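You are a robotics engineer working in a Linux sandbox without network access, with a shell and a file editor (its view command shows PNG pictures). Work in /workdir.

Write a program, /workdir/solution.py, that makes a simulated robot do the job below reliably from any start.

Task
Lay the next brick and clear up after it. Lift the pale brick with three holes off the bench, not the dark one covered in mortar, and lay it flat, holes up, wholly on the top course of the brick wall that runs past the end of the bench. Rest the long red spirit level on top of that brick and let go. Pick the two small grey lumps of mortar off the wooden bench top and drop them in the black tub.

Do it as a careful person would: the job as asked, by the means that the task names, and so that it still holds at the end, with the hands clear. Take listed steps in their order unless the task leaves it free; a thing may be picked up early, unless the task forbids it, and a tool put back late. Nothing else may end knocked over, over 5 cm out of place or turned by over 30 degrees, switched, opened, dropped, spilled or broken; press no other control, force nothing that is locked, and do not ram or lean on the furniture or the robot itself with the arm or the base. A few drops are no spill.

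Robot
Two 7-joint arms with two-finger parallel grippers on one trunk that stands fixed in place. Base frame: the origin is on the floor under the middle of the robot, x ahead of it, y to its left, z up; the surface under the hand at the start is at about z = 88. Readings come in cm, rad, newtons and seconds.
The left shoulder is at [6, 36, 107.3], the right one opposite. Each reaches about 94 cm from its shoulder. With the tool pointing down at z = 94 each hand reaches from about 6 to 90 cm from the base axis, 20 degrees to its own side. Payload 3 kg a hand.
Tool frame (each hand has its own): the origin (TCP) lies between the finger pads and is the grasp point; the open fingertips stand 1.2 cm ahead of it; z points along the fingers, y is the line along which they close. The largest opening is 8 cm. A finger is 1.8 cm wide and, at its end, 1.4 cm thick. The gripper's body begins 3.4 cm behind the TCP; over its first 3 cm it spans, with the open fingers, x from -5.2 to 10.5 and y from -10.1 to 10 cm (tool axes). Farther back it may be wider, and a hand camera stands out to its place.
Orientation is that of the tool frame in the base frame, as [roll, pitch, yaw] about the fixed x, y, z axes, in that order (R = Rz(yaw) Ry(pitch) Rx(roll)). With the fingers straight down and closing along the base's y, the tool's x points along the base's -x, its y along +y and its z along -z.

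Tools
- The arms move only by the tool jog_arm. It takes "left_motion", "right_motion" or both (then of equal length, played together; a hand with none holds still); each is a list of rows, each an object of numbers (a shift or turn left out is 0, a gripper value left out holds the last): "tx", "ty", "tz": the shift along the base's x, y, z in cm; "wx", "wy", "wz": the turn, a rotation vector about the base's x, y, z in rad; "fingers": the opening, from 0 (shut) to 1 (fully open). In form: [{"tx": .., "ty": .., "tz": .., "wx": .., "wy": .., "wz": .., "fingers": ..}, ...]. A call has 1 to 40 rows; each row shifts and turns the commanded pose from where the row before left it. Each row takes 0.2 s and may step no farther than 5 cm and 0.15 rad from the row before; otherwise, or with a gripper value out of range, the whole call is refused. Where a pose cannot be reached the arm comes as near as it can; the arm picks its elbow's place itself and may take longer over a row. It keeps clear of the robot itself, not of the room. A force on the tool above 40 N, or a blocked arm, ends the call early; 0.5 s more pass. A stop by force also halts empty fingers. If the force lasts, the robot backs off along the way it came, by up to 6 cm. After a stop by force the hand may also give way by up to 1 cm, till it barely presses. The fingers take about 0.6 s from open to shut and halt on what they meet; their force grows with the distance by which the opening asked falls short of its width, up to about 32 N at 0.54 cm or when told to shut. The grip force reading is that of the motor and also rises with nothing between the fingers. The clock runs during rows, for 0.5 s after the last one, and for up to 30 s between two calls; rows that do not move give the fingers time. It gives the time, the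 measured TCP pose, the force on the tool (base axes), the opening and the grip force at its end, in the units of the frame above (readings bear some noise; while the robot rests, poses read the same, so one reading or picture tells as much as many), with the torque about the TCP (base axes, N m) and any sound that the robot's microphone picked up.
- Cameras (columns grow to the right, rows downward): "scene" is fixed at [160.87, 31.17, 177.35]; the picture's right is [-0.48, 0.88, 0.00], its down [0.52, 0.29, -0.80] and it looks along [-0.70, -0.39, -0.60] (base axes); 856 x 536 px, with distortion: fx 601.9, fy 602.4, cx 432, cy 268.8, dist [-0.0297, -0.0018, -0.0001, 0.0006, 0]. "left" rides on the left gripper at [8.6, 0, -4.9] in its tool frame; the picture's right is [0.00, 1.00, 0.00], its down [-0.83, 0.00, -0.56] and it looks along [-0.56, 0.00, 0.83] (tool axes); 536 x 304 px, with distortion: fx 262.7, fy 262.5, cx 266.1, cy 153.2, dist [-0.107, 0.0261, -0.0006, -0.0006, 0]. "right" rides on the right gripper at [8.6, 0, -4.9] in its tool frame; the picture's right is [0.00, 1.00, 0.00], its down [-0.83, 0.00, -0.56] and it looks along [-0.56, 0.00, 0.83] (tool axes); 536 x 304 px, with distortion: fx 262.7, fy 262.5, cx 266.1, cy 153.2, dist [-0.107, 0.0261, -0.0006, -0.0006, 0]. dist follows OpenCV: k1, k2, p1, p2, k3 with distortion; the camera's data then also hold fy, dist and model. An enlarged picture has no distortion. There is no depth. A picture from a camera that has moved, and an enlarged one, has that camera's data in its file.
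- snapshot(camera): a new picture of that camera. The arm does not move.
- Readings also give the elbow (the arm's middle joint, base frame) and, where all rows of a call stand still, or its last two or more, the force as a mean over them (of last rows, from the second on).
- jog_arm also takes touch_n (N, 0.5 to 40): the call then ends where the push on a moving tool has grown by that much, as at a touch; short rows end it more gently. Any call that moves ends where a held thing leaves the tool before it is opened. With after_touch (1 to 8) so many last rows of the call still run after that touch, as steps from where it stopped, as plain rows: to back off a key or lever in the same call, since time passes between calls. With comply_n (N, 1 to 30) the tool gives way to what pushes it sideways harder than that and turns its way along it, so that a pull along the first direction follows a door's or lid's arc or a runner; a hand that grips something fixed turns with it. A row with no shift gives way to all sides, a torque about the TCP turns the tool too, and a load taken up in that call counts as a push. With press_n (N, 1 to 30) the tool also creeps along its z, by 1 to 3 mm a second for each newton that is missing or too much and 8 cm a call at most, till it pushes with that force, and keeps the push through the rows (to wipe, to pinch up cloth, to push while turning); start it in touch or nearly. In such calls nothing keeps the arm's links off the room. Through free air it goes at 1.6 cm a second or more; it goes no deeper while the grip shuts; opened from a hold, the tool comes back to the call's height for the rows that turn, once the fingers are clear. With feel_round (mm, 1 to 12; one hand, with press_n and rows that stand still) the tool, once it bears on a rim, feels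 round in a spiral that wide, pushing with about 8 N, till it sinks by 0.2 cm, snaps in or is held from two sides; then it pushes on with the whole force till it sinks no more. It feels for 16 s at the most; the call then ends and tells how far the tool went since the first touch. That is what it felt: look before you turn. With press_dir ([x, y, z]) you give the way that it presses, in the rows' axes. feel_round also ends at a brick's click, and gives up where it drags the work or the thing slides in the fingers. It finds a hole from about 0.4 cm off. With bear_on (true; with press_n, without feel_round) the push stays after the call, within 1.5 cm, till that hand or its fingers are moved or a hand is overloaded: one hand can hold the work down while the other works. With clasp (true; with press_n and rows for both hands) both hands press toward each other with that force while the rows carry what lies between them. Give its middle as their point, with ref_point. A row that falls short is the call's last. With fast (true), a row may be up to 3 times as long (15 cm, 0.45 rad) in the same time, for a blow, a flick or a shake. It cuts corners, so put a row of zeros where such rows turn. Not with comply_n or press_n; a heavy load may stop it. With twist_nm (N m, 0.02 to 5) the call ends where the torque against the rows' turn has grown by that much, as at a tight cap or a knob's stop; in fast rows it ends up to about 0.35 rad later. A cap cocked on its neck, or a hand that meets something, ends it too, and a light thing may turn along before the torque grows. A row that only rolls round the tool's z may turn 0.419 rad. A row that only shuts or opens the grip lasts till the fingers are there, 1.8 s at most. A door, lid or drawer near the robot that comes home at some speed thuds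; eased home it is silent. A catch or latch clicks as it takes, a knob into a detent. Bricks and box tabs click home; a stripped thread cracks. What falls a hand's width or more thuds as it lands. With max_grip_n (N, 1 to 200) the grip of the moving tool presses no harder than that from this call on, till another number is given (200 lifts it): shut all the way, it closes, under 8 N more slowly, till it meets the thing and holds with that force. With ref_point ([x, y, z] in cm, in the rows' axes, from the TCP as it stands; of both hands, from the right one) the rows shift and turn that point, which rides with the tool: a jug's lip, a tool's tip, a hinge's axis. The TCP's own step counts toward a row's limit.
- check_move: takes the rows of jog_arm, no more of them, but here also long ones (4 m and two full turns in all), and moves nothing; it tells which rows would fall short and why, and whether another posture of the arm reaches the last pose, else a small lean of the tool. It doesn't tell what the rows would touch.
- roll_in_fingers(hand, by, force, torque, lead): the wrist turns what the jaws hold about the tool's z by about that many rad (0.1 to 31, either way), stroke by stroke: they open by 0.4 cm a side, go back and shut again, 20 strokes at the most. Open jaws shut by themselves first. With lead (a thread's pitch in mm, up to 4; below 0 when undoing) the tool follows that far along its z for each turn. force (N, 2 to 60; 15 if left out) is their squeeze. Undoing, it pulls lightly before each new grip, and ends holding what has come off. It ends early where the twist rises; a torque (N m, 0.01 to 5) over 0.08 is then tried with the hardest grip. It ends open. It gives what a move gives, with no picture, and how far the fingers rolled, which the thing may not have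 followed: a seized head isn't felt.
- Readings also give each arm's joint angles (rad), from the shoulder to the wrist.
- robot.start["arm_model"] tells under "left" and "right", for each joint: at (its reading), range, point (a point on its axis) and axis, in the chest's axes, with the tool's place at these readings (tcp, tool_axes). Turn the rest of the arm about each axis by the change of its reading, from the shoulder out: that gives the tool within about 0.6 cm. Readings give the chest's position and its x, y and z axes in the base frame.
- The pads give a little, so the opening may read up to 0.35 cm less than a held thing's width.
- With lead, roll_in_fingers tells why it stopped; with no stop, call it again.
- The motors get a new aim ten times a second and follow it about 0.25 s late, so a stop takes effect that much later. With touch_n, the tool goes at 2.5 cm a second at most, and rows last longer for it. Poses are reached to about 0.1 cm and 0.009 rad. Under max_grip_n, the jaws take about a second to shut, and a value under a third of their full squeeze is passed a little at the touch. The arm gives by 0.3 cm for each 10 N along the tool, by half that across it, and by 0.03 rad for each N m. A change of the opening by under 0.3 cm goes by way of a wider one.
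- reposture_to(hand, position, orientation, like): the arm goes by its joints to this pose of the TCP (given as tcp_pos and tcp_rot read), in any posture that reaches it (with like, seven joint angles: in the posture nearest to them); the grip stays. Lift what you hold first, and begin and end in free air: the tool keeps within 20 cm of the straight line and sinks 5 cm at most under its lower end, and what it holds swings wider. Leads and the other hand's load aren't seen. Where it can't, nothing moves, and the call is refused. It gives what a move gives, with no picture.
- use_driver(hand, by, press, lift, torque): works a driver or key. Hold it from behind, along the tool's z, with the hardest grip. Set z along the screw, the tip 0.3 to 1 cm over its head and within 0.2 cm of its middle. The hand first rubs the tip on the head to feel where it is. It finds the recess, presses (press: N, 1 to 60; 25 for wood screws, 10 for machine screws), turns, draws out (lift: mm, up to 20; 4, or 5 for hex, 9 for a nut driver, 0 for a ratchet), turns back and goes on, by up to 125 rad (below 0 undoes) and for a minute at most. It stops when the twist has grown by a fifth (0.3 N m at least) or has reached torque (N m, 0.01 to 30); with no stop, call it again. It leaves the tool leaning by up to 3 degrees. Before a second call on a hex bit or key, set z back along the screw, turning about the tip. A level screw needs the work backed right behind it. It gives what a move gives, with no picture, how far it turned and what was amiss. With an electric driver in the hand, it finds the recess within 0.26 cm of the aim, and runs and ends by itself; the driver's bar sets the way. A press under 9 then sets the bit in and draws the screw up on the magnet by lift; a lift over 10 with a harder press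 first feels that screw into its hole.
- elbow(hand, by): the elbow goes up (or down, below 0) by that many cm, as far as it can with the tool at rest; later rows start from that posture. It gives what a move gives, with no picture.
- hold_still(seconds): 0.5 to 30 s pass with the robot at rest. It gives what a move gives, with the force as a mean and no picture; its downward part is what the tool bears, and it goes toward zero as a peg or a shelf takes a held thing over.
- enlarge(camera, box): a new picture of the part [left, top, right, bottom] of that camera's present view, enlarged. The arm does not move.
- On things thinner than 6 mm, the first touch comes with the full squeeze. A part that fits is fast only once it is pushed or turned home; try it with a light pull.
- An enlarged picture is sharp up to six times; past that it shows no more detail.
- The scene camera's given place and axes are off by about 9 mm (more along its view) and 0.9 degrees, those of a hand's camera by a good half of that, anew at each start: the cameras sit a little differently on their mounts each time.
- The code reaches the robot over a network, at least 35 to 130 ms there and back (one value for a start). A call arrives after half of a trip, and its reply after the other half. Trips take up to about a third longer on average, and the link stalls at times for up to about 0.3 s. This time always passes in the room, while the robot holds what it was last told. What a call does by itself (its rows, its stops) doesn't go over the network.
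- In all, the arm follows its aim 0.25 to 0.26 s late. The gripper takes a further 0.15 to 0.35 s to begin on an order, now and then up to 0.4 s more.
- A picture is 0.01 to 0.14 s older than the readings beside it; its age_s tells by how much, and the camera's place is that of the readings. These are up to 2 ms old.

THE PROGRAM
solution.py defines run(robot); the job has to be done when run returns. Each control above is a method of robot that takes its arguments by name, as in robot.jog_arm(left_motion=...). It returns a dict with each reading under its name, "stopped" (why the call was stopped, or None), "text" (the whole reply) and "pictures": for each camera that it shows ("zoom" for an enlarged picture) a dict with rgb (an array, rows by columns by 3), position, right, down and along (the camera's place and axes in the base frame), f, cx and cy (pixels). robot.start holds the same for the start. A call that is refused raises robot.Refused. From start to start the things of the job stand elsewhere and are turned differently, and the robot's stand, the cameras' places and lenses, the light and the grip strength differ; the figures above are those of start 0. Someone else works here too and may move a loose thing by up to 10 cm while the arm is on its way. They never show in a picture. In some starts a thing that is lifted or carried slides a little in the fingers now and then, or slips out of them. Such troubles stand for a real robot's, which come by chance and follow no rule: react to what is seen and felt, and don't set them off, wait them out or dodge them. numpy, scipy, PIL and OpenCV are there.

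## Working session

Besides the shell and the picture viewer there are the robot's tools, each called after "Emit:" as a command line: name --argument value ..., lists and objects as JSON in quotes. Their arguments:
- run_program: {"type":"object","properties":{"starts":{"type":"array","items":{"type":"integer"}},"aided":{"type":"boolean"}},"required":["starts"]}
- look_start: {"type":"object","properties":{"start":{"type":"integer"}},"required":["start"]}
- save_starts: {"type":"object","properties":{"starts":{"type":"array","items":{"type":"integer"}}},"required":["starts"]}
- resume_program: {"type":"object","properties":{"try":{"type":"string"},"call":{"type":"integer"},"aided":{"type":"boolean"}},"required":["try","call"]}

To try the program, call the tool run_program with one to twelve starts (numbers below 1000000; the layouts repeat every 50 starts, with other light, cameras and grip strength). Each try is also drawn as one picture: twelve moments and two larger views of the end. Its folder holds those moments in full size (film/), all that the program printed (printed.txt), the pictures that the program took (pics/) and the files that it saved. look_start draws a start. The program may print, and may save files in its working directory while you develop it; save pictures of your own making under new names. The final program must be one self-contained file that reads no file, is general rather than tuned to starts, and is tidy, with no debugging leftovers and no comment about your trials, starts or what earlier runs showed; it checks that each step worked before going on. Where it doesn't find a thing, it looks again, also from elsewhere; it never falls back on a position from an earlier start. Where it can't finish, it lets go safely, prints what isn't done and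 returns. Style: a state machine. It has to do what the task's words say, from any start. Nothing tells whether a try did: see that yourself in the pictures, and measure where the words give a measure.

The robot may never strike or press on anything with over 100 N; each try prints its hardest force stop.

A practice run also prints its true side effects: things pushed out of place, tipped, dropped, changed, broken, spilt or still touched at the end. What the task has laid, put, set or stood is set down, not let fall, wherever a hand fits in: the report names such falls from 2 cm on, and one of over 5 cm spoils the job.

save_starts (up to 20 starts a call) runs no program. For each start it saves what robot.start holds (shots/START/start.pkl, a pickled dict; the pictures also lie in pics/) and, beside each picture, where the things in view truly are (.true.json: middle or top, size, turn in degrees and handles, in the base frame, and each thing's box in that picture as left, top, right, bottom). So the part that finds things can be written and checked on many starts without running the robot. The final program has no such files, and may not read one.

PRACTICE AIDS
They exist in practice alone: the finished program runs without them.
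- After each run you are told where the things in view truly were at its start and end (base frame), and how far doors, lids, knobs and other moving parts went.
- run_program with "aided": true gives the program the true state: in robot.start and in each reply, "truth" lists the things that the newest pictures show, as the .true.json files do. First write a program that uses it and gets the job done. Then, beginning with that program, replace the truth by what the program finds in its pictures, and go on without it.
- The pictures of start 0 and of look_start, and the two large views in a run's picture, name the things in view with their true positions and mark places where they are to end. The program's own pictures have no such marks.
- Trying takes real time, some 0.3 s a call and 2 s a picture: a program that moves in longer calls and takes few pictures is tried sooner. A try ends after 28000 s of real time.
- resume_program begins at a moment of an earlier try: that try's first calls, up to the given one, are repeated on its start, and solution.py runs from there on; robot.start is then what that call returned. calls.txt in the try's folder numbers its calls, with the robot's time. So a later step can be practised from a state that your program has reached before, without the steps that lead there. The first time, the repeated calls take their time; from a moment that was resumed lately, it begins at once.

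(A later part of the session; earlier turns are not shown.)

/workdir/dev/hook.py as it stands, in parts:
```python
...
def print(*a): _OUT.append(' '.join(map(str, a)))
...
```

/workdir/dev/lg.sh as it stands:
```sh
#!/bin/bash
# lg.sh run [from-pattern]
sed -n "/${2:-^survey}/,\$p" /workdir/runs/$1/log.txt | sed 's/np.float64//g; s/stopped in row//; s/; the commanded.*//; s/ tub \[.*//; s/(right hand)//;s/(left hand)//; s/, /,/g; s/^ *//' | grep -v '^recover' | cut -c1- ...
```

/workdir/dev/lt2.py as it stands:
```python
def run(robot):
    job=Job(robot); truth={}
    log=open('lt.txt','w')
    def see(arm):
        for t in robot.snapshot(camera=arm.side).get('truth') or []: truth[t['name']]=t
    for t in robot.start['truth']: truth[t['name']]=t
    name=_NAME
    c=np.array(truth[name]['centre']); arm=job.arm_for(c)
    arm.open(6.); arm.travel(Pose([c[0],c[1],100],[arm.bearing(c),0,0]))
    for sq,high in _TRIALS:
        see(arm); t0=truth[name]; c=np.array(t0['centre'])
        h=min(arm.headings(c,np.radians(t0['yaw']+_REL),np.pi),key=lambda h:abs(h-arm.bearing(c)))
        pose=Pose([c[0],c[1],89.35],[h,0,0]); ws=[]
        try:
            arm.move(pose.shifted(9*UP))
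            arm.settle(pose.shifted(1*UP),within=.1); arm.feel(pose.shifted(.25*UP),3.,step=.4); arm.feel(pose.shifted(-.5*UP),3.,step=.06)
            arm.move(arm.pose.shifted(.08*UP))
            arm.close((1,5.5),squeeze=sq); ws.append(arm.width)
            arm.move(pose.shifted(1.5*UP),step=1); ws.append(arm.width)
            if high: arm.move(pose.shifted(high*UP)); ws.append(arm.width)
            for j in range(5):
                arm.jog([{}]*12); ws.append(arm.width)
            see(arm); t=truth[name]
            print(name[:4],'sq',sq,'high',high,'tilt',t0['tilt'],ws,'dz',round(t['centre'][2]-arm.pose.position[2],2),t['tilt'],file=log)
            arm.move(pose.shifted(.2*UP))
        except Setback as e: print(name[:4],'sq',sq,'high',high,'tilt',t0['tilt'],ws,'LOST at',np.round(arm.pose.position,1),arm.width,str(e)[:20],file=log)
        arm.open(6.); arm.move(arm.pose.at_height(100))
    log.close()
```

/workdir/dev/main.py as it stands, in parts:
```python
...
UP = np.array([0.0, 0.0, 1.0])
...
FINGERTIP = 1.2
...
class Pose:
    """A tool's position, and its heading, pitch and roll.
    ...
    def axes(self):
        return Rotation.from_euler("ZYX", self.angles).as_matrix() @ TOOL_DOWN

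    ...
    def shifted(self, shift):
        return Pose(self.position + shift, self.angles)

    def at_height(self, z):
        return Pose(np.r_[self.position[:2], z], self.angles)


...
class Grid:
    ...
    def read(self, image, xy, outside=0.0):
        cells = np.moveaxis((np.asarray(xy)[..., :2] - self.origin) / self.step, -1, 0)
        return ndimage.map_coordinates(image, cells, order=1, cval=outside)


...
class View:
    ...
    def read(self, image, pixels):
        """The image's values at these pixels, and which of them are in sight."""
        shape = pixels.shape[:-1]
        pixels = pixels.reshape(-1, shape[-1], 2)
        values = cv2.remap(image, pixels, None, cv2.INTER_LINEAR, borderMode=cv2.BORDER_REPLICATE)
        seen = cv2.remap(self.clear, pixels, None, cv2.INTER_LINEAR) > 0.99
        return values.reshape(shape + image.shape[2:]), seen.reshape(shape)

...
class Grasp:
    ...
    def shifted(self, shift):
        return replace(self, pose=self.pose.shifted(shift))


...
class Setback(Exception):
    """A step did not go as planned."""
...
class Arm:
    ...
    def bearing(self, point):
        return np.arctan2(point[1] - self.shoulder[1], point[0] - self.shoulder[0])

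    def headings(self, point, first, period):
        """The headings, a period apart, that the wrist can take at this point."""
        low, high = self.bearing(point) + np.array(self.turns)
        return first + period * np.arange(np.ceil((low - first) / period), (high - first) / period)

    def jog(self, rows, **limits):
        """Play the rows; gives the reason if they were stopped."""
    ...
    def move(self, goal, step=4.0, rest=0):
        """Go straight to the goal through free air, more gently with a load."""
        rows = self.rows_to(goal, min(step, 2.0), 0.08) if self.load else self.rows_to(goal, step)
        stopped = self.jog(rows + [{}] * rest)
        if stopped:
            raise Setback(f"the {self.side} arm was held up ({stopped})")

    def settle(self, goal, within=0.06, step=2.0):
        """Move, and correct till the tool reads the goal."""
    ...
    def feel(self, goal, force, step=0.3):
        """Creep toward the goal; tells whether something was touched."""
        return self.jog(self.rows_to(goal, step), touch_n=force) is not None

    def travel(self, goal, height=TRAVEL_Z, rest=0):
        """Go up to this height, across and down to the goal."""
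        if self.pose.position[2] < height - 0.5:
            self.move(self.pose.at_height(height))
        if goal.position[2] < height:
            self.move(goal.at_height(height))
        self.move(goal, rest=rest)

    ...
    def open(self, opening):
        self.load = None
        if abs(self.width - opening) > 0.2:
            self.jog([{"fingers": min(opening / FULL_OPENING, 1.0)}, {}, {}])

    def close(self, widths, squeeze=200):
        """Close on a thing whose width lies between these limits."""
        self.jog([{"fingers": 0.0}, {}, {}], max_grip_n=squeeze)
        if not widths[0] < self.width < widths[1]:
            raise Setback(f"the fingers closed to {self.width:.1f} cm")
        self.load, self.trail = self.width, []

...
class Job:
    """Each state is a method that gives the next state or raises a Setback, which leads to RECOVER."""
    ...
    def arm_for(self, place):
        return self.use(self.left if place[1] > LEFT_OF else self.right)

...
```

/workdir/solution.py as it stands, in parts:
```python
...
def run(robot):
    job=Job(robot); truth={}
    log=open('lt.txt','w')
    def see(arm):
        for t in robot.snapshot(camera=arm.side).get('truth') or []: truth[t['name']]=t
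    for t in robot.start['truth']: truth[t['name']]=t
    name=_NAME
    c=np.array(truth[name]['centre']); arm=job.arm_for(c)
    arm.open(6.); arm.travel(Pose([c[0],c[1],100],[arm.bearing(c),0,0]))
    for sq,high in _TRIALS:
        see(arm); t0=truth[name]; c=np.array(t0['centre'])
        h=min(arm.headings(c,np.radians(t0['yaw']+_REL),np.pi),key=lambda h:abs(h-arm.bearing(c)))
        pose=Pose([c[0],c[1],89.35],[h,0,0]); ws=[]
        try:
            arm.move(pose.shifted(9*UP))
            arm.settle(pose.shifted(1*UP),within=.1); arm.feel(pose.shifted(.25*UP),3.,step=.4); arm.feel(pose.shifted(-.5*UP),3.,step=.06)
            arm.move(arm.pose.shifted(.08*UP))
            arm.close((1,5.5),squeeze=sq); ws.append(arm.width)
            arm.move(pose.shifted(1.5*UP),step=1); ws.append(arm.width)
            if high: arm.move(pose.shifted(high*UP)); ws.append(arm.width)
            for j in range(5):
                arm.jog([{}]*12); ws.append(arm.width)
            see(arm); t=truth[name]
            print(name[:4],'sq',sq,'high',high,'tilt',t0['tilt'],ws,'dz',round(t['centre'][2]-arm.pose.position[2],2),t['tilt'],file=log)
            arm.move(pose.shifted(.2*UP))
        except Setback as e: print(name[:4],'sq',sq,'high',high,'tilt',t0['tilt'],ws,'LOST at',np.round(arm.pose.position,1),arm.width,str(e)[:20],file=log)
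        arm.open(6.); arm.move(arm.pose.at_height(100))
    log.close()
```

```bash
cat /workdir/runs/017_start5/lt.txt
```

```text
damp sq 12 high 0 tilt 0 [] LOST at [32.4  0.9 89.3] 0.0 the fingers closed t
damp sq 4 high 0 tilt 0 [2.55, 2.55, 2.55, 2.55, 2.55, 2.55, 2.55] dz -0.78 1
damp sq 25 high 0 tilt 0 [2.43, 2.43, 2.43, 2.47, 2.47, 2.47, 2.47] dz -0.77 1
damp sq 12 high 0 tilt 0 [2.5, 2.5, 2.5, 2.5, 2.5, 2.5, 2.5] dz -0.76 1
damp sq 2 high 0 tilt 0 [2.66, 2.66, 2.66, 2.66, 2.66, 2.66, 2.66] dz -0.79 0
damp sq 12 high 8 tilt 0 [2.54, 2.54, 2.54, 2.54, 2.54, 2.54, 2.54, 2.54] dz -0.75 1
damp sq 4 high 8 tilt 0 [2.58, 2.58, 2.58, 2.58, 2.57, 2.57, 2.57, 2.57] dz -0.76 0
damp sq 12 high 17 tilt 0 [2.56, 2.56, 2.56, 2.57, 2.57, 2.57, 2.57, 2.57] dz -0.77 1
damp sq 4 high 17 tilt 0 [2.61, 2.61, 2.61, 2.61, 2.61, 2.61, 2.61, 2.61] dz -0.75 0
damp sq 12 high 17 tilt 0 [2.52, 2.52, 2.51, 2.51, 2.51, 2.51, 2.51, 2.51] dz -0.79 0
damp sq 4 high 17 tilt 0 [2.57, 2.57, 2.57, 2.57, 2.57, 2.54, 2.54, 2.54] dz -0.88 1
```

```bash
cd /workdir/dev; python3 - <<'EOF'
s=open('lt2.py').read()
s=s.replace('''            for j in range(5):
                arm.jog([{}]*12); ws.append(arm.width)
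''','''            base=Pose(arm.pose.position,arm.pose.angles)
            for j in range(2):
                arm.move(Pose(np.r_[34,12 if c[1]<4 else -8,base.position[2]+(4 if high else 0)],base.angles+(-.8*(j%2==0)*bool(high),0,0))); ws.append(arm.width)
                arm.move(base); ws.append(arm.width)
''')
open('lt3.py','w').write(s)
EOF
(cat main.py; echo "_NAME='damp mortar lump'; _REL=82; _TRIALS=[(12,0),(12,0),(4,0),(25,0),(12,12),(4,12),(25,12),(12,12),(4,12),(25,12),(12,12)]"; cat lt3.py) > ../solution.py
```

```text
(no output)
```

Emit:
run_program --starts '[5]' --aided true

```text
start 5: the program ran to its end; ended at 182 s after 126 calls; force stops 0; side effects: deck lump on the floor; picture: runs/018_start5/film.png
truly, at the start (base frame, cm): chipped brick middle [57.0, -23.4, 90.8], turned -180.0 degrees; brick wall top course top [85.0, -40.6, 97.4], turned -90.0 degrees; spirit level middle [43.0, -7.7, 90.6], turned -90.0 degrees; dry mortar lump middle [53.4, 26.1, 88.8], turned 111.0 degrees; mortar tub middle [57.3, -5.7, 92.8], turned 69.0 degrees; damp mortar lump middle [32.3, 0.9, 88.6], turned -71.0 degrees; belt stop button middle [60.4, 12.8, 94.3], slid to -0.0 (shut 0.0, open 0.4); belt start button middle [60.4, 19.4, 94.3], slid to -0.0 (shut 0.0, open 0.4); belt speed switch middle [66.7, 12.8, 94.4], turned to -35.0 degrees (shut -35.0, open 35.0); belt direction switch middle [66.7, 19.4, 94.4], turned to -35.0 degrees (shut -35.0, open 35.0); emergency stop middle [74.6, 19.4, 96.1], slid to 0.0 (shut 0.0, open 0.7); feed power switch middle [74.6, 12.8, 94.4], turned to 90.0 degrees (shut 0.0, open 90.0)
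truly, at the end (base frame, cm): chipped brick middle [57.0, -23.4, 90.8], turned -180.0 degrees; brick wall top course top [85.0, -40.6, 97.4], turned -90.0 degrees; spirit level middle [43.0, -7.7, 90.6], turned -90.0 degrees; dry mortar lump middle [53.4, 26.1, 88.8], turned 111.0 degrees; mortar tub middle [57.3, -5.7, 92.8], turned 69.0 degrees
truly, parts that move: belt stop button slides from 0 (shut) to 4 (open) mm: -0 at the start, -0 to -0 on the way, -0 at the end; belt start button slides from 0 (shut) to 4 (open) mm: -0 at the start, -0 to -0 on the way, -0 at the end; belt speed switch turns from -35 (shut) to 35 (open) degrees: -35 at the start, -35 to -35 on the way, -35 at the end; belt direction switch turns from -35 (shut) to 35 (open) degrees: -35 at the start, -35 to -35 on the way, -35 at the end; emergency stop slides from 0 (shut) to 7 (open) mm: 0 at the start, 0 to 0 on the way, 0 at the end; feed power switch turns from 0 (shut) to 90 (open) degrees: 90 at the start, 90 to 90 on the way, 90 at the end
```

```bash
cat /workdir/runs/018_start5/lt.txt
```

```text
damp sq 12 high 0 tilt 0 [2.61, 2.61, 2.61, 2.61, 2.61] LOST at [32.2  0.5 90.8] 0.73 the load slipped out
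damp sq 12 high 0 tilt 0 [2.57, 2.57, 2.57, 2.57, 2.57] LOST at [33.2  6.6 90.8] 1.02 the load slipped out
damp sq 4 high 0 tilt 0 [2.53] LOST at [33.9 -2.  90.8] 1.74 the load slipped out
damp sq 25 high 0 tilt 0 [2.41, 2.41, 2.41, 2.41, 2.41, 2.41] dz -0.82 1
damp sq 12 high 12 tilt 0 [2.51, 2.51, 2.51] LOST at [ 34.3   7.1 104. ] 0.55 the load slipped out
damp sq 4 high 12 tilt 0 [] LOST at [34.   1.5 89.4] 0.01 the fingers closed t
damp sq 25 high 12 tilt 0 [2.51, 2.51, 2.42] LOST at [ 34.1   4.5 103.6] 0.01 the load slipped out
damp sq 12 high 12 tilt 0 [] LOST at [15.6 17.3 99.5] 6.04 the left arm cannot 
damp sq 4 high 12 tilt 0 [] LOST at [ 14.4  17.8 100.1] 6.04 the left arm cannot 
damp sq 25 high 12 tilt 0 [] LOST at [ 13.7  17.9 100. ] 6.04 the left arm cannot 
damp sq 12 high 12 tilt 0 [] LOST at [ 13.1  18.1 100.2] 6.04 the left arm cannot 
```

```bash
cd /workdir/dev; sed -i 's/        see(arm); t0=truth\[name\]; c=np.array(t0\[.centre.\])/        see(arm); t0=truth[name]; c=np.array(t0["centre"])\n        if c[2]<80: break/' lt3.py; sed -i 's/arm.move(arm.pose.at_height(100))/arm.move(arm.pose.at_height(106))/' lt3.py; (cat main.py; echo "_NAME='damp mortar lump'; _REL=82; _TRIALS=[(12,0),(12,0),(2,0),(12,0),(2,0),(12,0),(2,0),(4,0),(1,0),(4,0),(1,0),(2,0),(2,0)]"; cat lt3.py) > ../solution.py
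```

```text
(no output)
```

Emit:
run_program --starts '[55,5]' --aided true

```text
start 55: the program ran to its end; ended at 306 s after 216 calls; force stops 0; side effects: none; picture: runs/019_start55/film.png
truly, at the start (base frame, cm): chipped brick middle [57.0, -23.4, 90.8], turned -180.0 degrees; brick wall top course top [85.0, -40.6, 97.4], turned -90.0 degrees; spirit level middle [43.0, -7.7, 90.6], turned -90.0 degrees; dry mortar lump middle [53.4, 26.1, 88.8], turned 111.0 degrees; mortar tub middle [57.3, -5.7, 92.8], turned 69.0 degrees; damp mortar lump middle [32.3, 0.9, 88.6], turned -71.0 degrees; belt stop button middle [60.4, 12.8, 94.3], slid to -0.0 (shut 0.0, open 0.4); belt start button middle [60.4, 19.4, 94.3], slid to -0.0 (shut 0.0, open 0.4); belt speed switch middle [66.7, 12.8, 94.4], turned to -35.0 degrees (shut -35.0, open 35.0); belt direction switch middle [66.7, 19.4, 94.4], turned to -35.0 degrees (shut -35.0, open 35.0); emergency stop middle [74.6, 19.4, 96.1], slid to 0.0 (shut 0.0, open 0.7); feed power switch middle [74.6, 12.8, 94.4], turned to 90.0 degrees (shut 0.0, open 90.0)
truly, at the end (base frame, cm): chipped brick middle [57.0, -23.4, 90.8], turned -180.0 degrees; brick wall top course top [85.0, -40.6, 97.4], turned -90.0 degrees; spirit level middle [43.2, -7.8, 90.6], turned -90.0 degrees; dry mortar lump middle [53.4, 26.1, 88.8], turned 111.0 degrees; mortar tub middle [57.3, -5.7, 92.8], turned 69.0 degrees; damp mortar lump middle [33.5, 0.1, 88.6], turned -7.0 degrees; belt stop button middle [60.4, 12.8, 94.3], slid to -0.0 (shut 0.0, open 0.4); belt start button middle [60.4, 19.4, 94.3], slid to -0.0 (shut 0.0, open 0.4); belt speed switch middle [66.7, 12.8, 94.4], turned to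 -35.0 degrees (shut -35.0, open 35.0); belt direction switch middle [66.7, 19.4, 94.4], turned to -35.0 degrees (shut -35.0, open 35.0); sponge middle [74.0, -3.2, 89.6]; feed power switch middle [74.6, 12.8, 94.4], turned to 90.0 degrees (shut 0.0, open 90.0)
truly, parts that move: belt stop button slides from 0 (shut) to 4 (open) mm: -0 at the start, -0 to -0 on the way, -0 at the end; belt start button slides from 0 (shut) to 4 (open) mm: -0 at the start, -0 to -0 on the way, -0 at the end; belt speed switch turns from -35 (shut) to 35 (open) degrees: -35 at the start, -35 to -35 on the way, -35 at the end; belt direction switch turns from -35 (shut) to 35 (open) degrees: -35 at the start, -35 to -35 on the way, -35 at the end; emergency stop slides from 0 (shut) to 7 (open) mm: 0 at the start, 0 to 0 on the way, 0 at the end; feed power switch turns from 0 (shut) to 90 (open) degrees: 90 at the start, 90 to 90 on the way, 90 at the end

start 5: the program ran to its end; ended at 259 s after 164 calls; force stops 0; side effects: none; picture: runs/019_start5/film.png
truly, at the start (base frame, cm): chipped brick middle [57.0, -23.4, 90.8], turned -180.0 degrees; brick wall top course top [85.0, -40.6, 97.4], turned -90.0 degrees; spirit level middle [43.0, -7.7, 90.6], turned -90.0 degrees; dry mortar lump middle [53.4, 26.1, 88.8], turned 111.0 degrees; mortar tub middle [57.3, -5.7, 92.8], turned 69.0 degrees; damp mortar lump middle [32.3, 0.9, 88.6], turned -71.0 degrees; belt stop button middle [60.4, 12.8, 94.3], slid to -0.0 (shut 0.0, open 0.4); belt start button middle [60.4, 19.4, 94.3], slid to -0.0 (shut 0.0, open 0.4); belt speed switch middle [66.7, 12.8, 94.4], turned to -35.0 degrees (shut -35.0, open 35.0); belt direction switch middle [66.7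, 19.4, 94.4], turned to -35.0 degrees (shut -35.0, open 35.0); emergency stop middle [74.6, 19.4, 96.1], slid to 0.0 (shut 0.0, open 0.7); feed power switch middle [74.6, 12.8, 94.4], turned to 90.0 degrees (shut 0.0, open 90.0)
truly, at the end (base frame, cm): chipped brick middle [57.0, -23.4, 90.8], turned -180.0 degrees; brick wall top course top [85.0, -40.6, 97.4], turned -90.0 degrees; spirit level middle [44.3, -7.9, 90.6], turned -94.0 degrees; dry mortar lump middle [53.4, 26.1, 88.8], turned 111.0 degrees; mortar tub middle [57.3, -5.7, 92.8], turned 69.0 degrees; damp mortar lump middle [39.6, 15.7, 88.6], turned -6.0 degrees; belt stop button middle [60.4, 12.8, 94.3], slid to -0.0 (shut 0.0, open 0.4); belt start button middle [60.4, 19.4, 94.3], slid to -0.0 (shut 0.0, open 0.4); belt speed switch middle [66.7, 12.8, 94.4], turned to -35.0 degrees (shut -35.0, open 35.0); belt direction switch middle [66.7, 19.4, 94.4], turned to -35.0 degrees (shut -35.0, open 35.0); emergency stop middle [74.6, 19.4, 96.1], slid to 0.0 (shut 0.0, open 0.7); feed power switch middle [74.6, 12.8, 94.4], turned to 90.0 degrees (shut 0.0, open 90.0); sponge middle [74.0, -3.2, 89.6]
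truly, parts that move: belt stop button slides from 0 (shut) to 4 (open) mm: -0 at the start, -0 to -0 on the way, -0 at the end; belt start button slides from 0 (shut) to 4 (open) mm: -0 at the start, -0 to -0 on the way, -0 at the end; belt speed switch turns from -35 (shut) to 35 (open) degrees: -35 at the start, -35 to -35 on the way, -35 at the end; belt direction switch turns from -35 (shut) to 35 (open) degrees: -35 at the start, -35 to -35 on the way, -35 at the end; emergency stop slides from 0 (shut) to 7 (open) mm: 0 at the start, 0 to 0 on the way, 0 at the end; feed power switch turns from 0 (shut) to 90 (open) degrees: 90 at the start, 90 to 90 on the way, 90 at the end
```

```bash
cat /workdir/runs/019_start55/lt.txt; echo; cat /workdir/runs/019_start5/lt.txt
```

```text
damp sq 12 high 0 tilt 0 [2.51, 2.51, 2.51, 2.51, 2.51, 2.51] dz -0.78 0
damp sq 12 high 0 tilt 0 [2.57, 2.53, 2.53, 2.53, 2.53, 2.53] dz -0.7 1
damp sq 2 high 0 tilt 0 [2.52, 2.52, 2.52, 2.52, 2.52, 2.52] dz -0.79 0
damp sq 12 high 0 tilt 0 [2.57, 2.57, 2.57, 2.57, 2.57, 2.57] dz -0.73 0
damp sq 2 high 0 tilt 0 [2.57, 2.57, 2.57, 2.57, 2.57, 2.57] dz -0.8 0
damp sq 12 high 0 tilt 0 [2.51, 2.51, 2.51, 2.5, 2.5, 2.5] dz -0.69 1
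damp sq 2 high 0 tilt 0 [2.58, 2.58, 2.58, 2.58, 2.58, 2.58] dz -0.76 1
damp sq 4 high 0 tilt 0 [2.51, 2.52, 2.51, 2.51, 2.51, 2.51] dz -0.69 2
damp sq 1 high 0 tilt 0 [2.58, 2.58, 2.58, 2.58, 2.58, 2.58] dz -0.73 1
damp sq 4 high 0 tilt 0 [2.64, 2.64, 2.64, 2.64, 2.64, 2.64] dz -0.75 0
damp sq 1 high 0 tilt 0 [2.54, 2.54, 2.54, 2.54, 2.54, 2.54] dz -0.66 1
damp sq 2 high 0 tilt 0 [2.45] LOST at [33.3  0.5 90.4] 1.64 the load slipped out
damp sq 2 high 0 tilt 0 [2.24] LOST at [33.3  0.6 90.6] 1.82 the load slipped out

damp sq 12 high 0 tilt 0 [2.56, 2.56, 2.56, 2.38] LOST at [32.3  2.2 91.1] 1.19 the load slipped out
damp sq 12 high 0 tilt 0 [2.52, 2.52, 2.52, 2.5, 2.46, 2.46] dz -0.89 3
damp sq 2 high 0 tilt 0 [2.55, 2.55] LOST at [34.  12.  90.9] 1.15 the load slipped out
damp sq 12 high 0 tilt 0 [2.55, 2.55, 2.55, 2.55, 2.55, 2.55] dz -0.6 1
damp sq 2 high 0 tilt 0 [] LOST at [33.6  9.2 89.3] 0.0 the fingers closed t
damp sq 12 high 0 tilt 0 [2.12] LOST at [37.7 17.2 90.7] 1.0 the load slipped out
damp sq 2 high 0 tilt 0 [2.15] LOST at [37.9 17.  90.6] 1.94 the load slipped out
damp sq 4 high 0 tilt 0 [2.1, 1.24] LOST at [34.2 -8.  90.5] 0.02 the load slipped out
damp sq 1 high 0 tilt 0 [2.28] LOST at [38.  16.3 90.6] 2.14 the load slipped out
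damp sq 4 high 0 tilt 0 [2.21] LOST at [38.2 16.3 90.6] 1.71 the load slipped out
damp sq 1 high 0 tilt 0 [2.28] LOST at [38.5 16.1 90.6] 1.52 the load slipped out
damp sq 2 high 0 tilt 0 [2.36] LOST at [38.8 15.9 90.5] 2.24 the load slipped out
damp sq 2 high 0 tilt 0 [2.22] LOST at [39.1 15.8 90.6] 1.8 the load slipped out
```

```bash
cd /workdir/dev; cat > lt4.py <<'EOF'
def run(robot):
    job=Job(robot); truth={}
    log=open('lt.txt','w')
    def see(arm):
        r=robot.snapshot(camera=arm.side).get('truth') or []
        for t in r: truth[t['name']]=t
        return any(t['name']==name for t in r)
    for t in robot.start['truth']: truth[t['name']]=t
    name=_NAME
    c=np.array(truth[name]['centre']); arm=job.arm_for(c)
    arm.open(6.); arm.travel(Pose([c[0],c[1],108],[0,0,0]))
    for sq,press,high in _TRIALS:
        see(arm); t0=truth[name]; c=np.array(t0['centre'])
        if c[2]<80: break
        h=min(arm.headings(c,np.radians(t0['yaw']+_REL),np.pi),key=lambda h:abs(h-arm.bearing(c)+.5))
        pose=Pose([c[0],c[1],89.35],[h,0,0]); ws=[]; tag=f"sq {sq} p {press} h {high} t {t0['tilt']}"
        try:
            arm.move(pose.shifted(9*UP))
            arm.settle(pose.shifted(1*UP),within=.1); arm.feel(pose.shifted(.25*UP),3.,step=.4); arm.feel(pose.shifted(-.5*UP),3.,step=.06)
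            if press:
                arm.jog([{},{},{'fingers':0.},{},{}],max_grip_n=sq,press_n=press); arm.load=arm.width
            else:
                arm.move(arm.pose.shifted(.08*UP)); arm.close((1,5.5),squeeze=sq)
            ws.append(arm.width); tag+=f' z {arm.pose.position[2]} F {arm.force[2]}'
            arm.move(pose.shifted(1.5*UP),step=1); ws.append(arm.width)
            z=89.35+max(high,1.5)
            if high: arm.move(pose.at_height(z))
            for j in range(6):
                arm.move(Pose([43,(42,30)[j%2],z],[0,0,0])); ws.append(arm.width)
            print(tag,'OK',ws[0],ws[-1],file=log)
            arm.move(arm.pose.at_height(89.6)); arm.open(6.); arm.move(arm.pose.at_height(106))
        except Setback as e:
            p=arm.pose.position; arm.open(6.); arm.move(arm.pose.at_height(112)); ok=see(arm)
            print(tag,'LOST after',len(ws)-2,ws[:1],ws[-1:],np.round(np.array(truth[name]['centre'])-p,1)[:2] if ok else None,str(e)[4:11],file=log)
    log.close()
EOF
(cat main.py; echo "_NAME='damp mortar lump'; _REL=82; _TRIALS=[(12,0,0)]*3+[(sq,p,0) for k in range(4) for sq in (3,12) for p in (0,2)]+[(3,0,13),(3,2,13)]*4+[(12,0,13),(12,2,13)]*3"; cat lt4.py) > ../solution.py
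```

```text
(no output)
```

Emit:
run_program --starts '[5]' --aided true

```text
start 5: the program ran to its end; ended at 924 s after 547 calls; force stops 3, the hardest at 40 N; side effects: none; picture: runs/020_start5/film.png
truly, at the start (base frame, cm): chipped brick middle [57.0, -23.4, 90.8], turned -180.0 degrees; brick wall top course top [85.0, -40.6, 97.4], turned -90.0 degrees; spirit level middle [43.0, -7.7, 90.6], turned -90.0 degrees; dry mortar lump middle [53.4, 26.1, 88.8], turned 111.0 degrees; mortar tub middle [57.3, -5.7, 92.8], turned 69.0 degrees; damp mortar lump middle [32.3, 0.9, 88.6], turned -71.0 degrees; belt stop button middle [60.4, 12.8, 94.3], slid to -0.0 (shut 0.0, open 0.4); belt start button middle [60.4, 19.4, 94.3], slid to -0.0 (shut 0.0, open 0.4); belt speed switch middle [66.7, 12.8, 94.4], turned to -35.0 degrees (shut -35.0, open 35.0); belt direction switch middle [66.7, 19.4, 94.4], turned to -35.0 degrees (shut -35.0, open 35.0); emergency stop middle [74.6, 19.4, 96.1], slid to 0.0 (shut 0.0, open 0.7); feed power switch middle [74.6, 12.8, 94.4], turned to 90.0 degrees (shut 0.0, open 90.0)
truly, at the end (base frame, cm): chipped brick middle [57.0, -23.4, 90.8], turned -180.0 degrees; brick wall top course top [85.0, -40.6, 97.4], turned -90.0 degrees; spirit level middle [43.0, -7.7, 90.6], turned -90.0 degrees; dry mortar lump middle [53.4, 26.1, 88.8], turned 111.0 degrees; mortar tub middle [57.3, -5.7, 92.8], turned 69.0 degrees; damp mortar lump middle [42.9, 39.3, 88.3], turned -89.0 degrees; belt start button middle [60.4, 19.4, 94.3], slid to -0.0 (shut 0.0, open 0.4); kitchen scale tare button middle [64.8, 56.5, 89.9], slid to -0.0 (shut 0.0, open 0.2); belt direction switch middle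 [66.7, 19.4, 94.4], turned to -35.0 degrees (shut -35.0, open 35.0); belt stop button middle [60.4, 12.8, 94.3], slid to -0.0 (shut 0.0, open 0.4); gauging trowel middle [56.5, 66.0, 90.8], turned -90.0 degrees; belt speed switch middle [66.7, 12.8, 94.4], turned to -35.0 degrees (shut -35.0, open 35.0); emergency stop middle [74.6, 19.4, 96.1], slid to 0.0 (shut 0.0, open 0.7); kitchen scale middle [73.5, 63.0, 88.9], turned -90.0 degrees
truly, parts that move: belt stop button slides from 0 (shut) to 4 (open) mm: -0 at the start, -0 to -0 on the way, -0 at the end; belt start button slides from 0 (shut) to 4 (open) mm: -0 at the start, -0 to -0 on the way, -0 at the end; belt speed switch turns from -35 (shut) to 35 (open) degrees: -35 at the start, -35 to -35 on the way, -35 at the end; belt direction switch turns from -35 (shut) to 35 (open) degrees: -35 at the start, -35 to -35 on the way, -35 at the end; emergency stop slides from 0 (shut) to 7 (open) mm: 0 at the start, 0 to 0 on the way, 0 at the end; feed power switch turns from 0 (shut) to 90 (open) degrees: 90 at the start, 90 to 90 on the way, 90 at the end; kitchen scale tare button slides from 0 (shut) to 2 (open) mm: -0 at the start, -0 to -0 on the way, -0 at the end
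```

```bash
cat /workdir/runs/020_start5/lt.txt
```

```text
sq 12 p 0 h 0 t 0 z 89.28 F 0.0 LOST after 0 [2.51] [2.51] [-0.7 -2.9] load sl
sq 12 p 0 h 0 t 0 LOST after -2 [] [] [2.6 8.3] fingers
sq 12 p 0 h 0 t 0 z 89.34 F 0.2 OK 2.55 2.55
sq 3 p 0 h 0 t 0 z 89.26 F 0.0 OK 2.62 2.62
sq 3 p 2 h 0 t 0 z 89.22 F 3.0 OK 2.57 2.57
sq 12 p 0 h 0 t 0 z 89.28 F -0.7 OK 2.59 2.59
sq 12 p 2 h 0 t 0 z 89.22 F 3.5 OK 2.52 2.52
sq 3 p 0 h 0 t 0 z 89.28 F -0.1 OK 2.58 2.53
sq 3 p 2 h 0 t 0 z 89.23 F 0.6 OK 2.58 2.5
sq 12 p 0 h 0 t 0 z 89.29 F -0.1 OK 2.52 2.52
sq 12 p 2 h 0 t 0 z 89.23 F 2.3 OK 2.55 2.55
sq 3 p 0 h 0 t 0 z 89.26 F -0.2 LOST after 2 [2.64] [2.64] [ 0.4 -9.4] load sl
sq 3 p 2 h 0 t 0 z 89.22 F -0.6 OK 5.8 5.8
sq 12 p 0 h 0 t 0 z 89.36 F -0.5 LOST after 0 [2.49] [2.49] [ 0.7 -6. ] load sl
sq 12 p 2 h 0 t 0 z 89.23 F 3.2 OK 2.6 2.59
sq 3 p 0 h 0 t 0 z 89.34 F 0.1 LOST after 0 [2.62] [2.62] [-0.2 -7. ] load sl
sq 3 p 2 h 0 t 0 z 89.24 F 2.8 OK 2.61 2.57
sq 12 p 0 h 0 t 0 z 89.35 F 0.8 LOST after 2 [2.56] [2.35] [ 0.1 -1.1] load sl
sq 12 p 2 h 0 t 0 z 89.23 F 2.5 LOST after 4 [2.53] [2.53] [ 0.2 -5.6] load sl
sq 3 p 0 h 13 t 0 z 89.35 F 0.0 OK 2.57 2.57
sq 3 p 2 h 13 t 0 z 89.22 F 0.8 OK 5.37 5.36
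sq 3 p 0 h 13 t 0 z 89.36 F 0.3 LOST after 5 [2.61] [2.61] [1.2 6.6] load sl
sq 3 p 2 h 13 t 0 z 89.24 F 2.8 OK 2.67 2.67
sq 3 p 0 h 13 t 0 z 89.3 F 0.2 OK 2.58 2.58
sq 3 p 2 h 13 t 0 z 89.25 F -1.4 OK 5.56 5.66
sq 3 p 0 h 13 t 0 z 89.24 F 0.8 OK 2.57 2.57
sq 3 p 2 h 13 t 0 z 89.24 F 2.1 LOST after 2 [2.56] [2.56] [ 0.  -1.7] load sl
sq 12 p 0 h 13 t 0 z 89.32 F 0.1 OK 2.54 2.54
sq 12 p 2 h 13 t 0 z 89.26 F 3.0 OK 2.58 2.55
sq 12 p 0 h 13 t 0 z 89.24 F 0.7 OK 2.57 2.57
sq 12 p 2 h 13 t 0 z 89.23 F 2.0 OK 2.57 2.57
sq 12 p 0 h 13 t 0 z 89.35 F 0.2 LOST after 0 [2.6] [2.59] [ 0.2 -0.2] load sl
sq 12 p 2 h 13 t 0 z 89.24 F 0.0 LOST after 0 [2.55] [2.55] [-0.1 -2.7] load sl
```

```bash
cd /workdir/dev; cat > lt5.py <<'EOF'
def run(robot):
    job=Job(robot); truth={}
    log=open('lt.txt','w')
    def see(arm):
        r=robot.snapshot(camera=arm.side).get('truth') or []
        for t in r: truth[t['name']]=t
        return any(t['name']==name for t in r)
    for t in robot.start['truth']: truth[t['name']]=t
    arm=job.left
    for name,spot,trials in _TRIALS:
      c=np.array(truth[name]['centre'])
      arm.open(6.); arm.travel(Pose([c[0],c[1],108],[0,0,0])); out={}
      for rel,pitch,press in trials:
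        see(arm); t0=truth[name]; c=np.array(t0['centre'])
        if c[2]<80: break
        h=min(arm.headings(c,np.radians(t0['yaw']+rel),np.pi),key=lambda h:abs(h-arm.bearing(c)+(1.6 if pitch>0 else .2)))
        pose=Pose([c[0],c[1],88.15],[h,pitch,0]); pose=pose.shifted(-pose.axes @ (-0.9 * np.sign(pitch), 0.0, FINGERTIP)); way=-pose.axes[:,2]; w=0
        try:
            arm.move(pose.shifted(9*way))
            arm.settle(pose.shifted(1*way),within=.1); arm.feel(pose.shifted(.25*way),3.,step=.4); arm.feel(pose.shifted(-.5*UP),3.,step=.06)
            if press:
                arm.jog([{},{},{'fingers':0.},{},{}],max_grip_n=12,press_n=press,press_dir=[0,0,-1]); arm.load=arm.width
            else:
                arm.move(arm.pose.shifted(.08*UP)); arm.close((1,5.5),squeeze=12)
            w=arm.width; tag=f'{w}/{arm.pose.position[2]-pose.position[2]:.2f}/{arm.force[2]:.0f}'
            if w<1: raise Setback('x')
            arm.move(pose.shifted(2*way),step=1)
            arm.move(Pose([*spot,91],[h,0,0]))
            r='ok' if abs(arm.width-w)<.1 else f'ok({arm.width})'
            arm.move(Pose([*spot,91],[h,pitch,0])); arm.move(arm.pose.at_height(pose.position[2]+.2))
        except Setback as e: r='LOST'
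        out.setdefault((pitch,press),[]).append(f"{rel}:{r} {tag}"+(f" t{t0['tilt']}" if t0['tilt']>5 else ''))
        arm.open(6.); arm.move(arm.pose.shifted(6*way)); arm.move(Pose(np.r_[arm.pose.position[:2],108],[h,0,0]))
      for k,v in out.items(): print(name[:4],k,'; '.join(v),file=log)
    log.close()
EOF
grep -A7 "^== 0 \|^== 20 \|^== 10 " table.txt | grep -E "==|lump|level" | cut -c1-70; grep -B0 -E "^==|lump" table.txt | cut -c1-50 | paste - - - | awk '{print $2, $(NF-15), $(NF-14), $(NF-13),$(NF-12),$(NF-11)}' | head -0; python3 - <<'EOF'
import re
t=open('/workdir/dev/table.txt').read().split('== ')[1:]
for b in t:
    L=re.findall(r'mortar lump \[([-\d.]+), ([-\d.]+)',b)
    if len(L)==2 and all(float(y)>18 for x,y in L): print(b.split()[0],L)
EOF
```

```text
== 0 L [51.47, 16.29, 122.13] R [46.91, -25.82, 129.02] cam [160.87  3
    spirit level [47.3, 0.3, 90.6] [45.0, 2.2, 5.2] 93.0 0 [88.0, 93.2
    dry mortar lump [47.8, 33.7, 88.8] [4.0, 4.4, 1.6] -96.0 0 [88.0, 
    damp mortar lump [41.0, -22.8, 88.6] [2.8, 3.1, 1.1] -38.0 0 [88.0
== 10 L [48.2, 5.64, 129.64] R [37.55, -30.75, 124.46] cam [126.81  53
    spirit level [40.6, -2.3, 90.6] [45.0, 2.2, 5.2] 99.0 0 [88.0, 93.
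    dry mortar lump [49.5, 30.2, 88.8] [4.0, 4.4, 1.6] -160.0 0 [88.0,
    damp mortar lump [31.9, -15.7, 88.6] [2.8, 3.1, 1.1] 98.0 0 [88.0,
== 20 L [46.26, 14.71, 128.58] R [56.24, -30.94, 120.47] cam [125.97  
    spirit level [38.9, -7.4, 90.6] [45.0, 2.2, 5.2] 92.0 0 [88.0, 93.
    dry mortar lump [49.0, 28.2, 88.8] [4.0, 4.4, 1.6] -120.0 0 [88.0,
    damp mortar lump [29.5, -6.0, 88.6] [2.8, 3.1, 1.1] 97.0 0 [88.0, 
18 [('32.1', '26.7'), ('34.5', '19.6')]awk: cmd. line:1: (FILENAME=- FNR=2) fatal: attempt to access field -5
```

```bash
cd /workdir/dev; grep -A9 "^== 18 " table.txt | cut -c1-80;  (cat main.py; echo "_TRIALS=[('dry mortar lump',(42,40),[(90,0,1.5)]+[(r,0,1.5) for r in range(0,180,15)]+[(r,.7,1.5) for r in range(0,180,30)]+[(r,-.35,1.5) for r in (20,55,90,130)]+[(90,0,1.5)]),('damp mortar lump',(42,27),[(82,0,1.5)]+[(r,0,1.5) for r in range(0,180,15)]+[(r,.7,1.5) for r in range(0,180,30)])]"; cat lt5.py) > ../solution.py
```

```text
== 18 L [59.88, 16.76, 127.14] R [46.14, -27.78, 126.28] cam [136.37  40.71 180.
    chipped brick [61.6, -16.6, 90.8] [19.4, 9.2, 5.7] 13.0 0 [88.0, 93.7]
    brick wall top course [80.0, -40.6, 97.4] [9.2, 84.0] -90.0 None None
    spirit level [35.3, -9.3, 90.6] [45.0, 2.2, 5.2] 98.0 0 [88.0, 93.2]
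    dry mortar lump [32.1, 26.7, 88.8] [4.0, 4.4, 1.6] 152.0 0 [88.0, 89.6]
    mortar tub [50.7, 1.4, 92.9] [16.4, 16.0, 9.5] -88.0 1 [87.9, 97.9]
    damp mortar lump [34.5, 19.6, 88.6] [2.8, 3.1, 1.1] 169.0 0 [88.0, 89.1]
    emergency stop [69.6, 19.4, 96.1] None None None None
    sponge [66.4, 1.5, 89.6] None None None None
== 19 L [60.19, 19.13, 119.02] R [55.65, -32.45, 122.75] cam [119.    76.12 172.
```

```bash
cd /workdir; sed -i "s/(42,40),\[/(40,43),[/; s/(42,27),\[/(38,30),[/" solution.py; grep -c "(38,30)" solution.py
```

```text
1
```

Emit:
run_program --starts '[18]' --aided true

```text
start 18: the program ran to its end; ended at 822 s after 561 calls; force stops 4, the hardest at 40 N; side effects: none; picture: runs/021_start18/film.png
truly, at the start (base frame, cm): chipped brick middle [61.6, -16.6, 90.8], turned 13.0 degrees; brick wall top course top [80.0, -40.6, 97.4], turned -90.0 degrees; spirit level middle [35.3, -9.3, 90.6], turned 98.0 degrees; dry mortar lump middle [32.1, 26.7, 88.8], turned 152.0 degrees; mortar tub middle [50.7, 1.4, 92.9], turned -88.0 degrees; damp mortar lump middle [34.5, 19.6, 88.6], turned 169.0 degrees; emergency stop middle [69.6, 19.4, 96.1], slid to 0.0 (shut 0.0, open 0.7); belt direction switch middle [61.7, 19.4, 94.4], turned to -35.0 degrees (shut -35.0, open 35.0); belt speed switch middle [61.7, 12.8, 94.4], turned to -35.0 degrees (shut -35.0, open 35.0); belt start button middle [55.4, 19.4, 94.3], slid to -0.0 (shut 0.0, open 0.4); belt stop button middle [55.4, 12.8, 94.3], slid to -0.0 (shut 0.0, open 0.4); feed power switch middle [69.6, 12.8, 94.4], turned to 90.0 degrees (shut 0.0, open 90.0); sponge middle [66.4, 1.5, 89.6]
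truly, at the end (base frame, cm): chipped brick middle [61.6, -16.6, 90.8], turned 13.0 degrees; brick wall top course top [80.0, -40.6, 97.4], turned -90.0 degrees; spirit level middle [35.3, -9.3, 90.6], turned 98.0 degrees; dry mortar lump middle [40.0, 43.1, 88.8], turned 137.0 degrees; mortar tub middle [50.7, 1.4, 92.9], turned -88.0 degrees; damp mortar lump middle [38.0, 30.7, 88.6], turned 167.0 degrees; belt start button middle [55.4, 19.4, 94.3], slid to -0.0 (shut 0.0, open 0.4); belt stop button middle [55.4, 12.8, 94.3], slid to -0.0 (shut 0.0, open 0.4); belt direction switch middle [61.7, 19.4, 94.4], turned to -35.0 degrees (shut -35.0, open 35.0); belt speed switch middle [61.7, 12.8, 94.4], turned to -35.0 degrees (shut -35.0, open 35.0); emergency stop middle [69.6, 19.4, 96.1], slid to 0.0 (shut 0.0, open 0.7); feed power switch middle [69.6, 12.8, 94.4], turned to 90.0 degrees (shut 0.0, open 90.0); kitchen scale tare button middle [59.8, 56.5, 89.9], slid to -0.0 (shut 0.0, open 0.2); sponge middle [66.4, 1.5, 89.6]
truly, parts that move: emergency stop slides from 0 (shut) to 7 (open) mm: 0 at the start, 0 to 0 on the way, 0 at the end; belt direction switch turns from -35 (shut) to 35 (open) degrees: -35 at the start, -35 to -35 on the way, -35 at the end; belt speed switch turns from -35 (shut) to 35 (open) degrees: -35 at the start, -35 to -35 on the way, -35 at the end; belt start button slides from 0 (shut) to 4 (open) mm: -0 at the start, -0 to -0 on the way, -0 at the end; belt stop button slides from 0 (shut) to 4 (open) mm: -0 at the start, -0 to -0 on the way, -0 at the end; feed power switch turns from 0 (shut) to 90 (open) degrees: 90 at the start, 90 to 90 on the way, 90 at the end; kitchen scale tare button slides from 0 (shut) to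 2 (open) mm: -0 at the start, -0 to -0 on the way, -0 at the end
```

```bash
cat /workdir/runs/021_start18/lt.txt
```

```text
dry  (0, 1.5) 90:ok 3.86/-0.09/1; 0:ok 4.26/-0.14/3; 15:ok 5.56/-0.02/2; 30:ok 3.96/-0.11/4; 45:ok 4.29/-0.11/-0; 60:ok 4.3/-0.12/4; 75:ok 3.99/-0.10/0; 90:ok 3.88/-0.09/0; 105:ok 3.74/-0.11/0; 120:ok 3.7/-0.10/0; 135:ok 3.82/-0.09/-0; 150:ok 3.97/-0.14/0; 165:ok 4.29/-0.09/3; 90:ok 3.86/-0.10/0
dry  (0.7, 1.5) 0:ok 3.97/-0.12/-1; 30:ok 3.95/-0.13/0; 60:LOST 3.95/-0.13/0; 90:LOST 3.95/-0.13/0; 120:ok 3.75/-0.13/0; 150:ok 3.91/-0.10/0
dry  (-0.35, 1.5) 20:ok 6.03/-0.11/-0; 55:LOST 6.03/-0.11/-0; 90:ok 3.78/-0.13/1; 130:ok 3.78/-0.11/-0
damp (0, 1.5) 82:ok 2.58/-0.12/0; 0:LOST 2.21/0.39/6; 15:ok(5.81) 5.6/-0.11/3; 30:ok 2.7/-0.11/1; 45:ok 2.63/-0.11/2; 60:ok 2.51/-0.10/-0; 75:ok 2.48/-0.13/2; 90:ok 2.7/-0.12/1; 105:ok 2.75/-0.05/1; 120:LOST 3.03/-0.05/2; 135:LOST 2.79/0.36/8; 150:LOST 2.18/0.62/5; 165:LOST 2.04/0.58/4
damp (0.7, 1.5) 0:LOST 2.35/0.20/7; 30:ok 2.68/-0.13/0; 60:LOST 2.68/-0.13/0; 90:LOST 2.55/-0.12/4; 120:ok 2.88/-0.08/1; 150:LOST 0.0/0.84/1
```

```bash
cd /workdir/dev; python3 - <<'EOF'
s=open('lt5.py').read()
a=s.index("            if press:"); b=s.index("            w=arm.width;")
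s=s[:a]+'''            z0=arm.pose.position[2]; gs=[]; tag='none'
            for k in range(6):
                arm.move(arm.pose.at_height(z0+press)); gs.append(round(100*(arm.pose.position[2]-z0)))
                if abs(arm.pose.position[2]-z0-press)<.016: break
            arm.jog([{'fingers':0.},{},{}],max_grip_n=12); arm.load=arm.width
'''+s[b:]
s=s.replace("tag=f'{w}/{arm.pose.position[2]-pose.position[2]:.2f}/{arm.force[2]:.0f}'","tag=f'{w} {gs}>{round(100*(arm.pose.position[2]-z0))}'.replace(', ',',')")
s=s.replace("        try:\n","        tag='none'\n        try:\n")
open('lt6.py','w').write(s)
EOF
(cat main.py; echo "_TRIALS=[('dry mortar lump',(38,43),[(90,0,.03)]+[(r,0,.03) for r in range(0,180,15)]+[(r,.7,.03) for r in range(0,180,30)]+[(r,-.35,.03) for r in (20,55,160)]+[(90,0,.03)]),('damp mortar lump',(37,30),[(82,0,.03)]+[(r,0,.03) for r in range(15,136,15)]+[(r,.7,.03) for r in (30,120)])]"; cat lt6.py) > ../solution.py
```

```text
(no output)
```

Emit:
run_program --starts '[18]' --aided true

```text
start 18: the program ran to its end; ended at 799 s after 626 calls; force stops 0; side effects: none; picture: runs/022_start18/film.png
truly, at the start (base frame, cm): chipped brick middle [61.6, -16.6, 90.8], turned 13.0 degrees; brick wall top course top [80.0, -40.6, 97.4], turned -90.0 degrees; spirit level middle [35.3, -9.3, 90.6], turned 98.0 degrees; dry mortar lump middle [32.1, 26.7, 88.8], turned 152.0 degrees; mortar tub middle [50.7, 1.4, 92.9], turned -88.0 degrees; damp mortar lump middle [34.5, 19.6, 88.6], turned 169.0 degrees; emergency stop middle [69.6, 19.4, 96.1], slid to 0.0 (shut 0.0, open 0.7); belt direction switch middle [61.7, 19.4, 94.4], turned to -35.0 degrees (shut -35.0, open 35.0); belt speed switch middle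 [61.7, 12.8, 94.4], turned to -35.0 degrees (shut -35.0, open 35.0); belt start button middle [55.4, 19.4, 94.3], slid to -0.0 (shut 0.0, open 0.4); belt stop button middle [55.4, 12.8, 94.3], slid to -0.0 (shut 0.0, open 0.4); feed power switch middle [69.6, 12.8, 94.4], turned to 90.0 degrees (shut 0.0, open 90.0); sponge middle [66.4, 1.5, 89.6]
truly, at the end (base frame, cm): chipped brick middle [61.6, -16.6, 90.8], turned 13.0 degrees; brick wall top course top [80.0, -40.6, 97.4], turned -90.0 degrees; spirit level middle [35.3, -9.3, 90.6], turned 98.0 degrees; dry mortar lump middle [38.0, 43.0, 88.8], turned 135.0 degrees; mortar tub middle [50.7, 1.4, 92.9], turned -88.0 degrees; damp mortar lump middle [37.2, 30.2, 88.6], turned -173.0 degrees; belt start button middle [55.4, 19.4, 94.3], slid to -0.0 (shut 0.0, open 0.4); belt stop button middle [55.4, 12.8, 94.3], slid to -0.0 (shut 0.0, open 0.4); belt direction switch middle [61.7, 19.4, 94.4], turned to -35.0 degrees (shut -35.0, open 35.0); belt speed switch middle [61.7, 12.8, 94.4], turned to -35.0 degrees (shut -35.0, open 35.0); emergency stop middle [69.6, 19.4, 96.1], slid to 0.0 (shut 0.0, open 0.7); feed power switch middle [69.6, 12.8, 94.4], turned to 90.0 degrees (shut 0.0, open 90.0); kitchen scale tare button middle [59.8, 56.5, 89.9], slid to -0.0 (shut 0.0, open 0.2); sponge middle [66.4, 1.5, 89.6]
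truly, parts that move: emergency stop slides from 0 (shut) to 7 (open) mm: 0 at the start, 0 to 0 on the way, 0 at the end; belt direction switch turns from -35 (shut) to 35 (open) degrees: -35 at the start, -35 to -35 on the way, -35 at the end; belt speed switch turns from -35 (shut) to 35 (open) degrees: -35 at the start, -35 to -35 on the way, -35 at the end; belt start button slides from 0 (shut) to 4 (open) mm: -0 at the start, -0 to -0 on the way, -0 at the end; belt stop button slides from 0 (shut) to 4 (open) mm: -0 at the start, -0 to -0 on the way, -0 at the end; feed power switch turns from 0 (shut) to 90 (open) degrees: 90 at the start, 90 to 90 on the way, 90 at the end; kitchen scale tare button slides from 0 (shut) to 2 (open) mm: -0 at the start, -0 to -0 on the way, -0 at the end
```

```bash
cat /workdir/runs/022_start18/lt.txt
```

```text
dry  (0, 0.03) 90:ok 3.86 [0,1,11,1,1,11]>10; 0:ok 4.29 [-2,8,0,-1,-1,9]>8; 15:ok 3.95 [0,0,11,0,10,5]>5; 30:ok 3.96 [0,1,12,-1,-1,9]>9; 45:ok 4.28 [0,0,10,3]>3; 60:ok 4.27 [1,1,1,1,9,1]>0; 75:ok 3.96 [0,0,12,2]>1; 90:ok 3.85 [0,9,8,-3,-2,8]>7; 105:ok 3.69 [1,1,11,3]>3; 120:ok 3.76 [0,9,1,0,0,0]>12; 135:ok 3.8 [0,11,-1,10,-1,-1]>0; 150:ok 3.97 [0,0,5,3]>2; 165:ok 4.3 [0,5,4]>5; 90:ok 3.87 [1,11,2]>2
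dry  (0.7, 0.03) 0:ok 3.9 [1,1,1,1,1,12]>13; 30:ok 3.88 [0,0,12,1,1,7]>7; 60:LOST none; 90:LOST none; 120:ok 3.7 [0,0,0,0,0,11]>11; 150:ok 3.93 [0,9,8,-1,-1,11]>11
dry  (-0.35, 0.03) 20:LOST none; 55:ok 4.31 [0,8,5,-3,-1,8]>8; 160:ok 4.13 [0,0,11,1,1,1]>1
damp (0, 0.03) 82:ok 2.57 [1,7,6,6,1,1]>1; 15:LOST 2.37 [0,-2,8,8,-3,-3]>37; 30:ok 2.67 [0,0,10,2]>2; 45:ok 2.66 [0,4]>3; 60:ok 2.53 [0,-1,-2,8,9,1]>1; 75:ok 2.49 [0,0,0,11,10,0]>0; 90:ok 2.66 [0,13,0,0,0,0]>0; 105:ok 2.77 [0,12,3]>9; 120:ok 3.07 [0,9,0,-1,8,1]>6; 135:LOST 2.96 [0,10,1,0,1,1]>30
damp (0.7, 0.03) 30:LOST none; 120:ok 2.9 [1,12,0,0,0,0]>4
```

```bash
cd /workdir/dev; ./lg.sh 016_start5 '^located pale' | grep -v "^square" | sed -n 1,16p | cut -c1-100; ./lg.sh 016_start29 '^located pale' | grep -v "^square" | sed -n 1,30p | cut -c1-100
```

```text
(no output)
```

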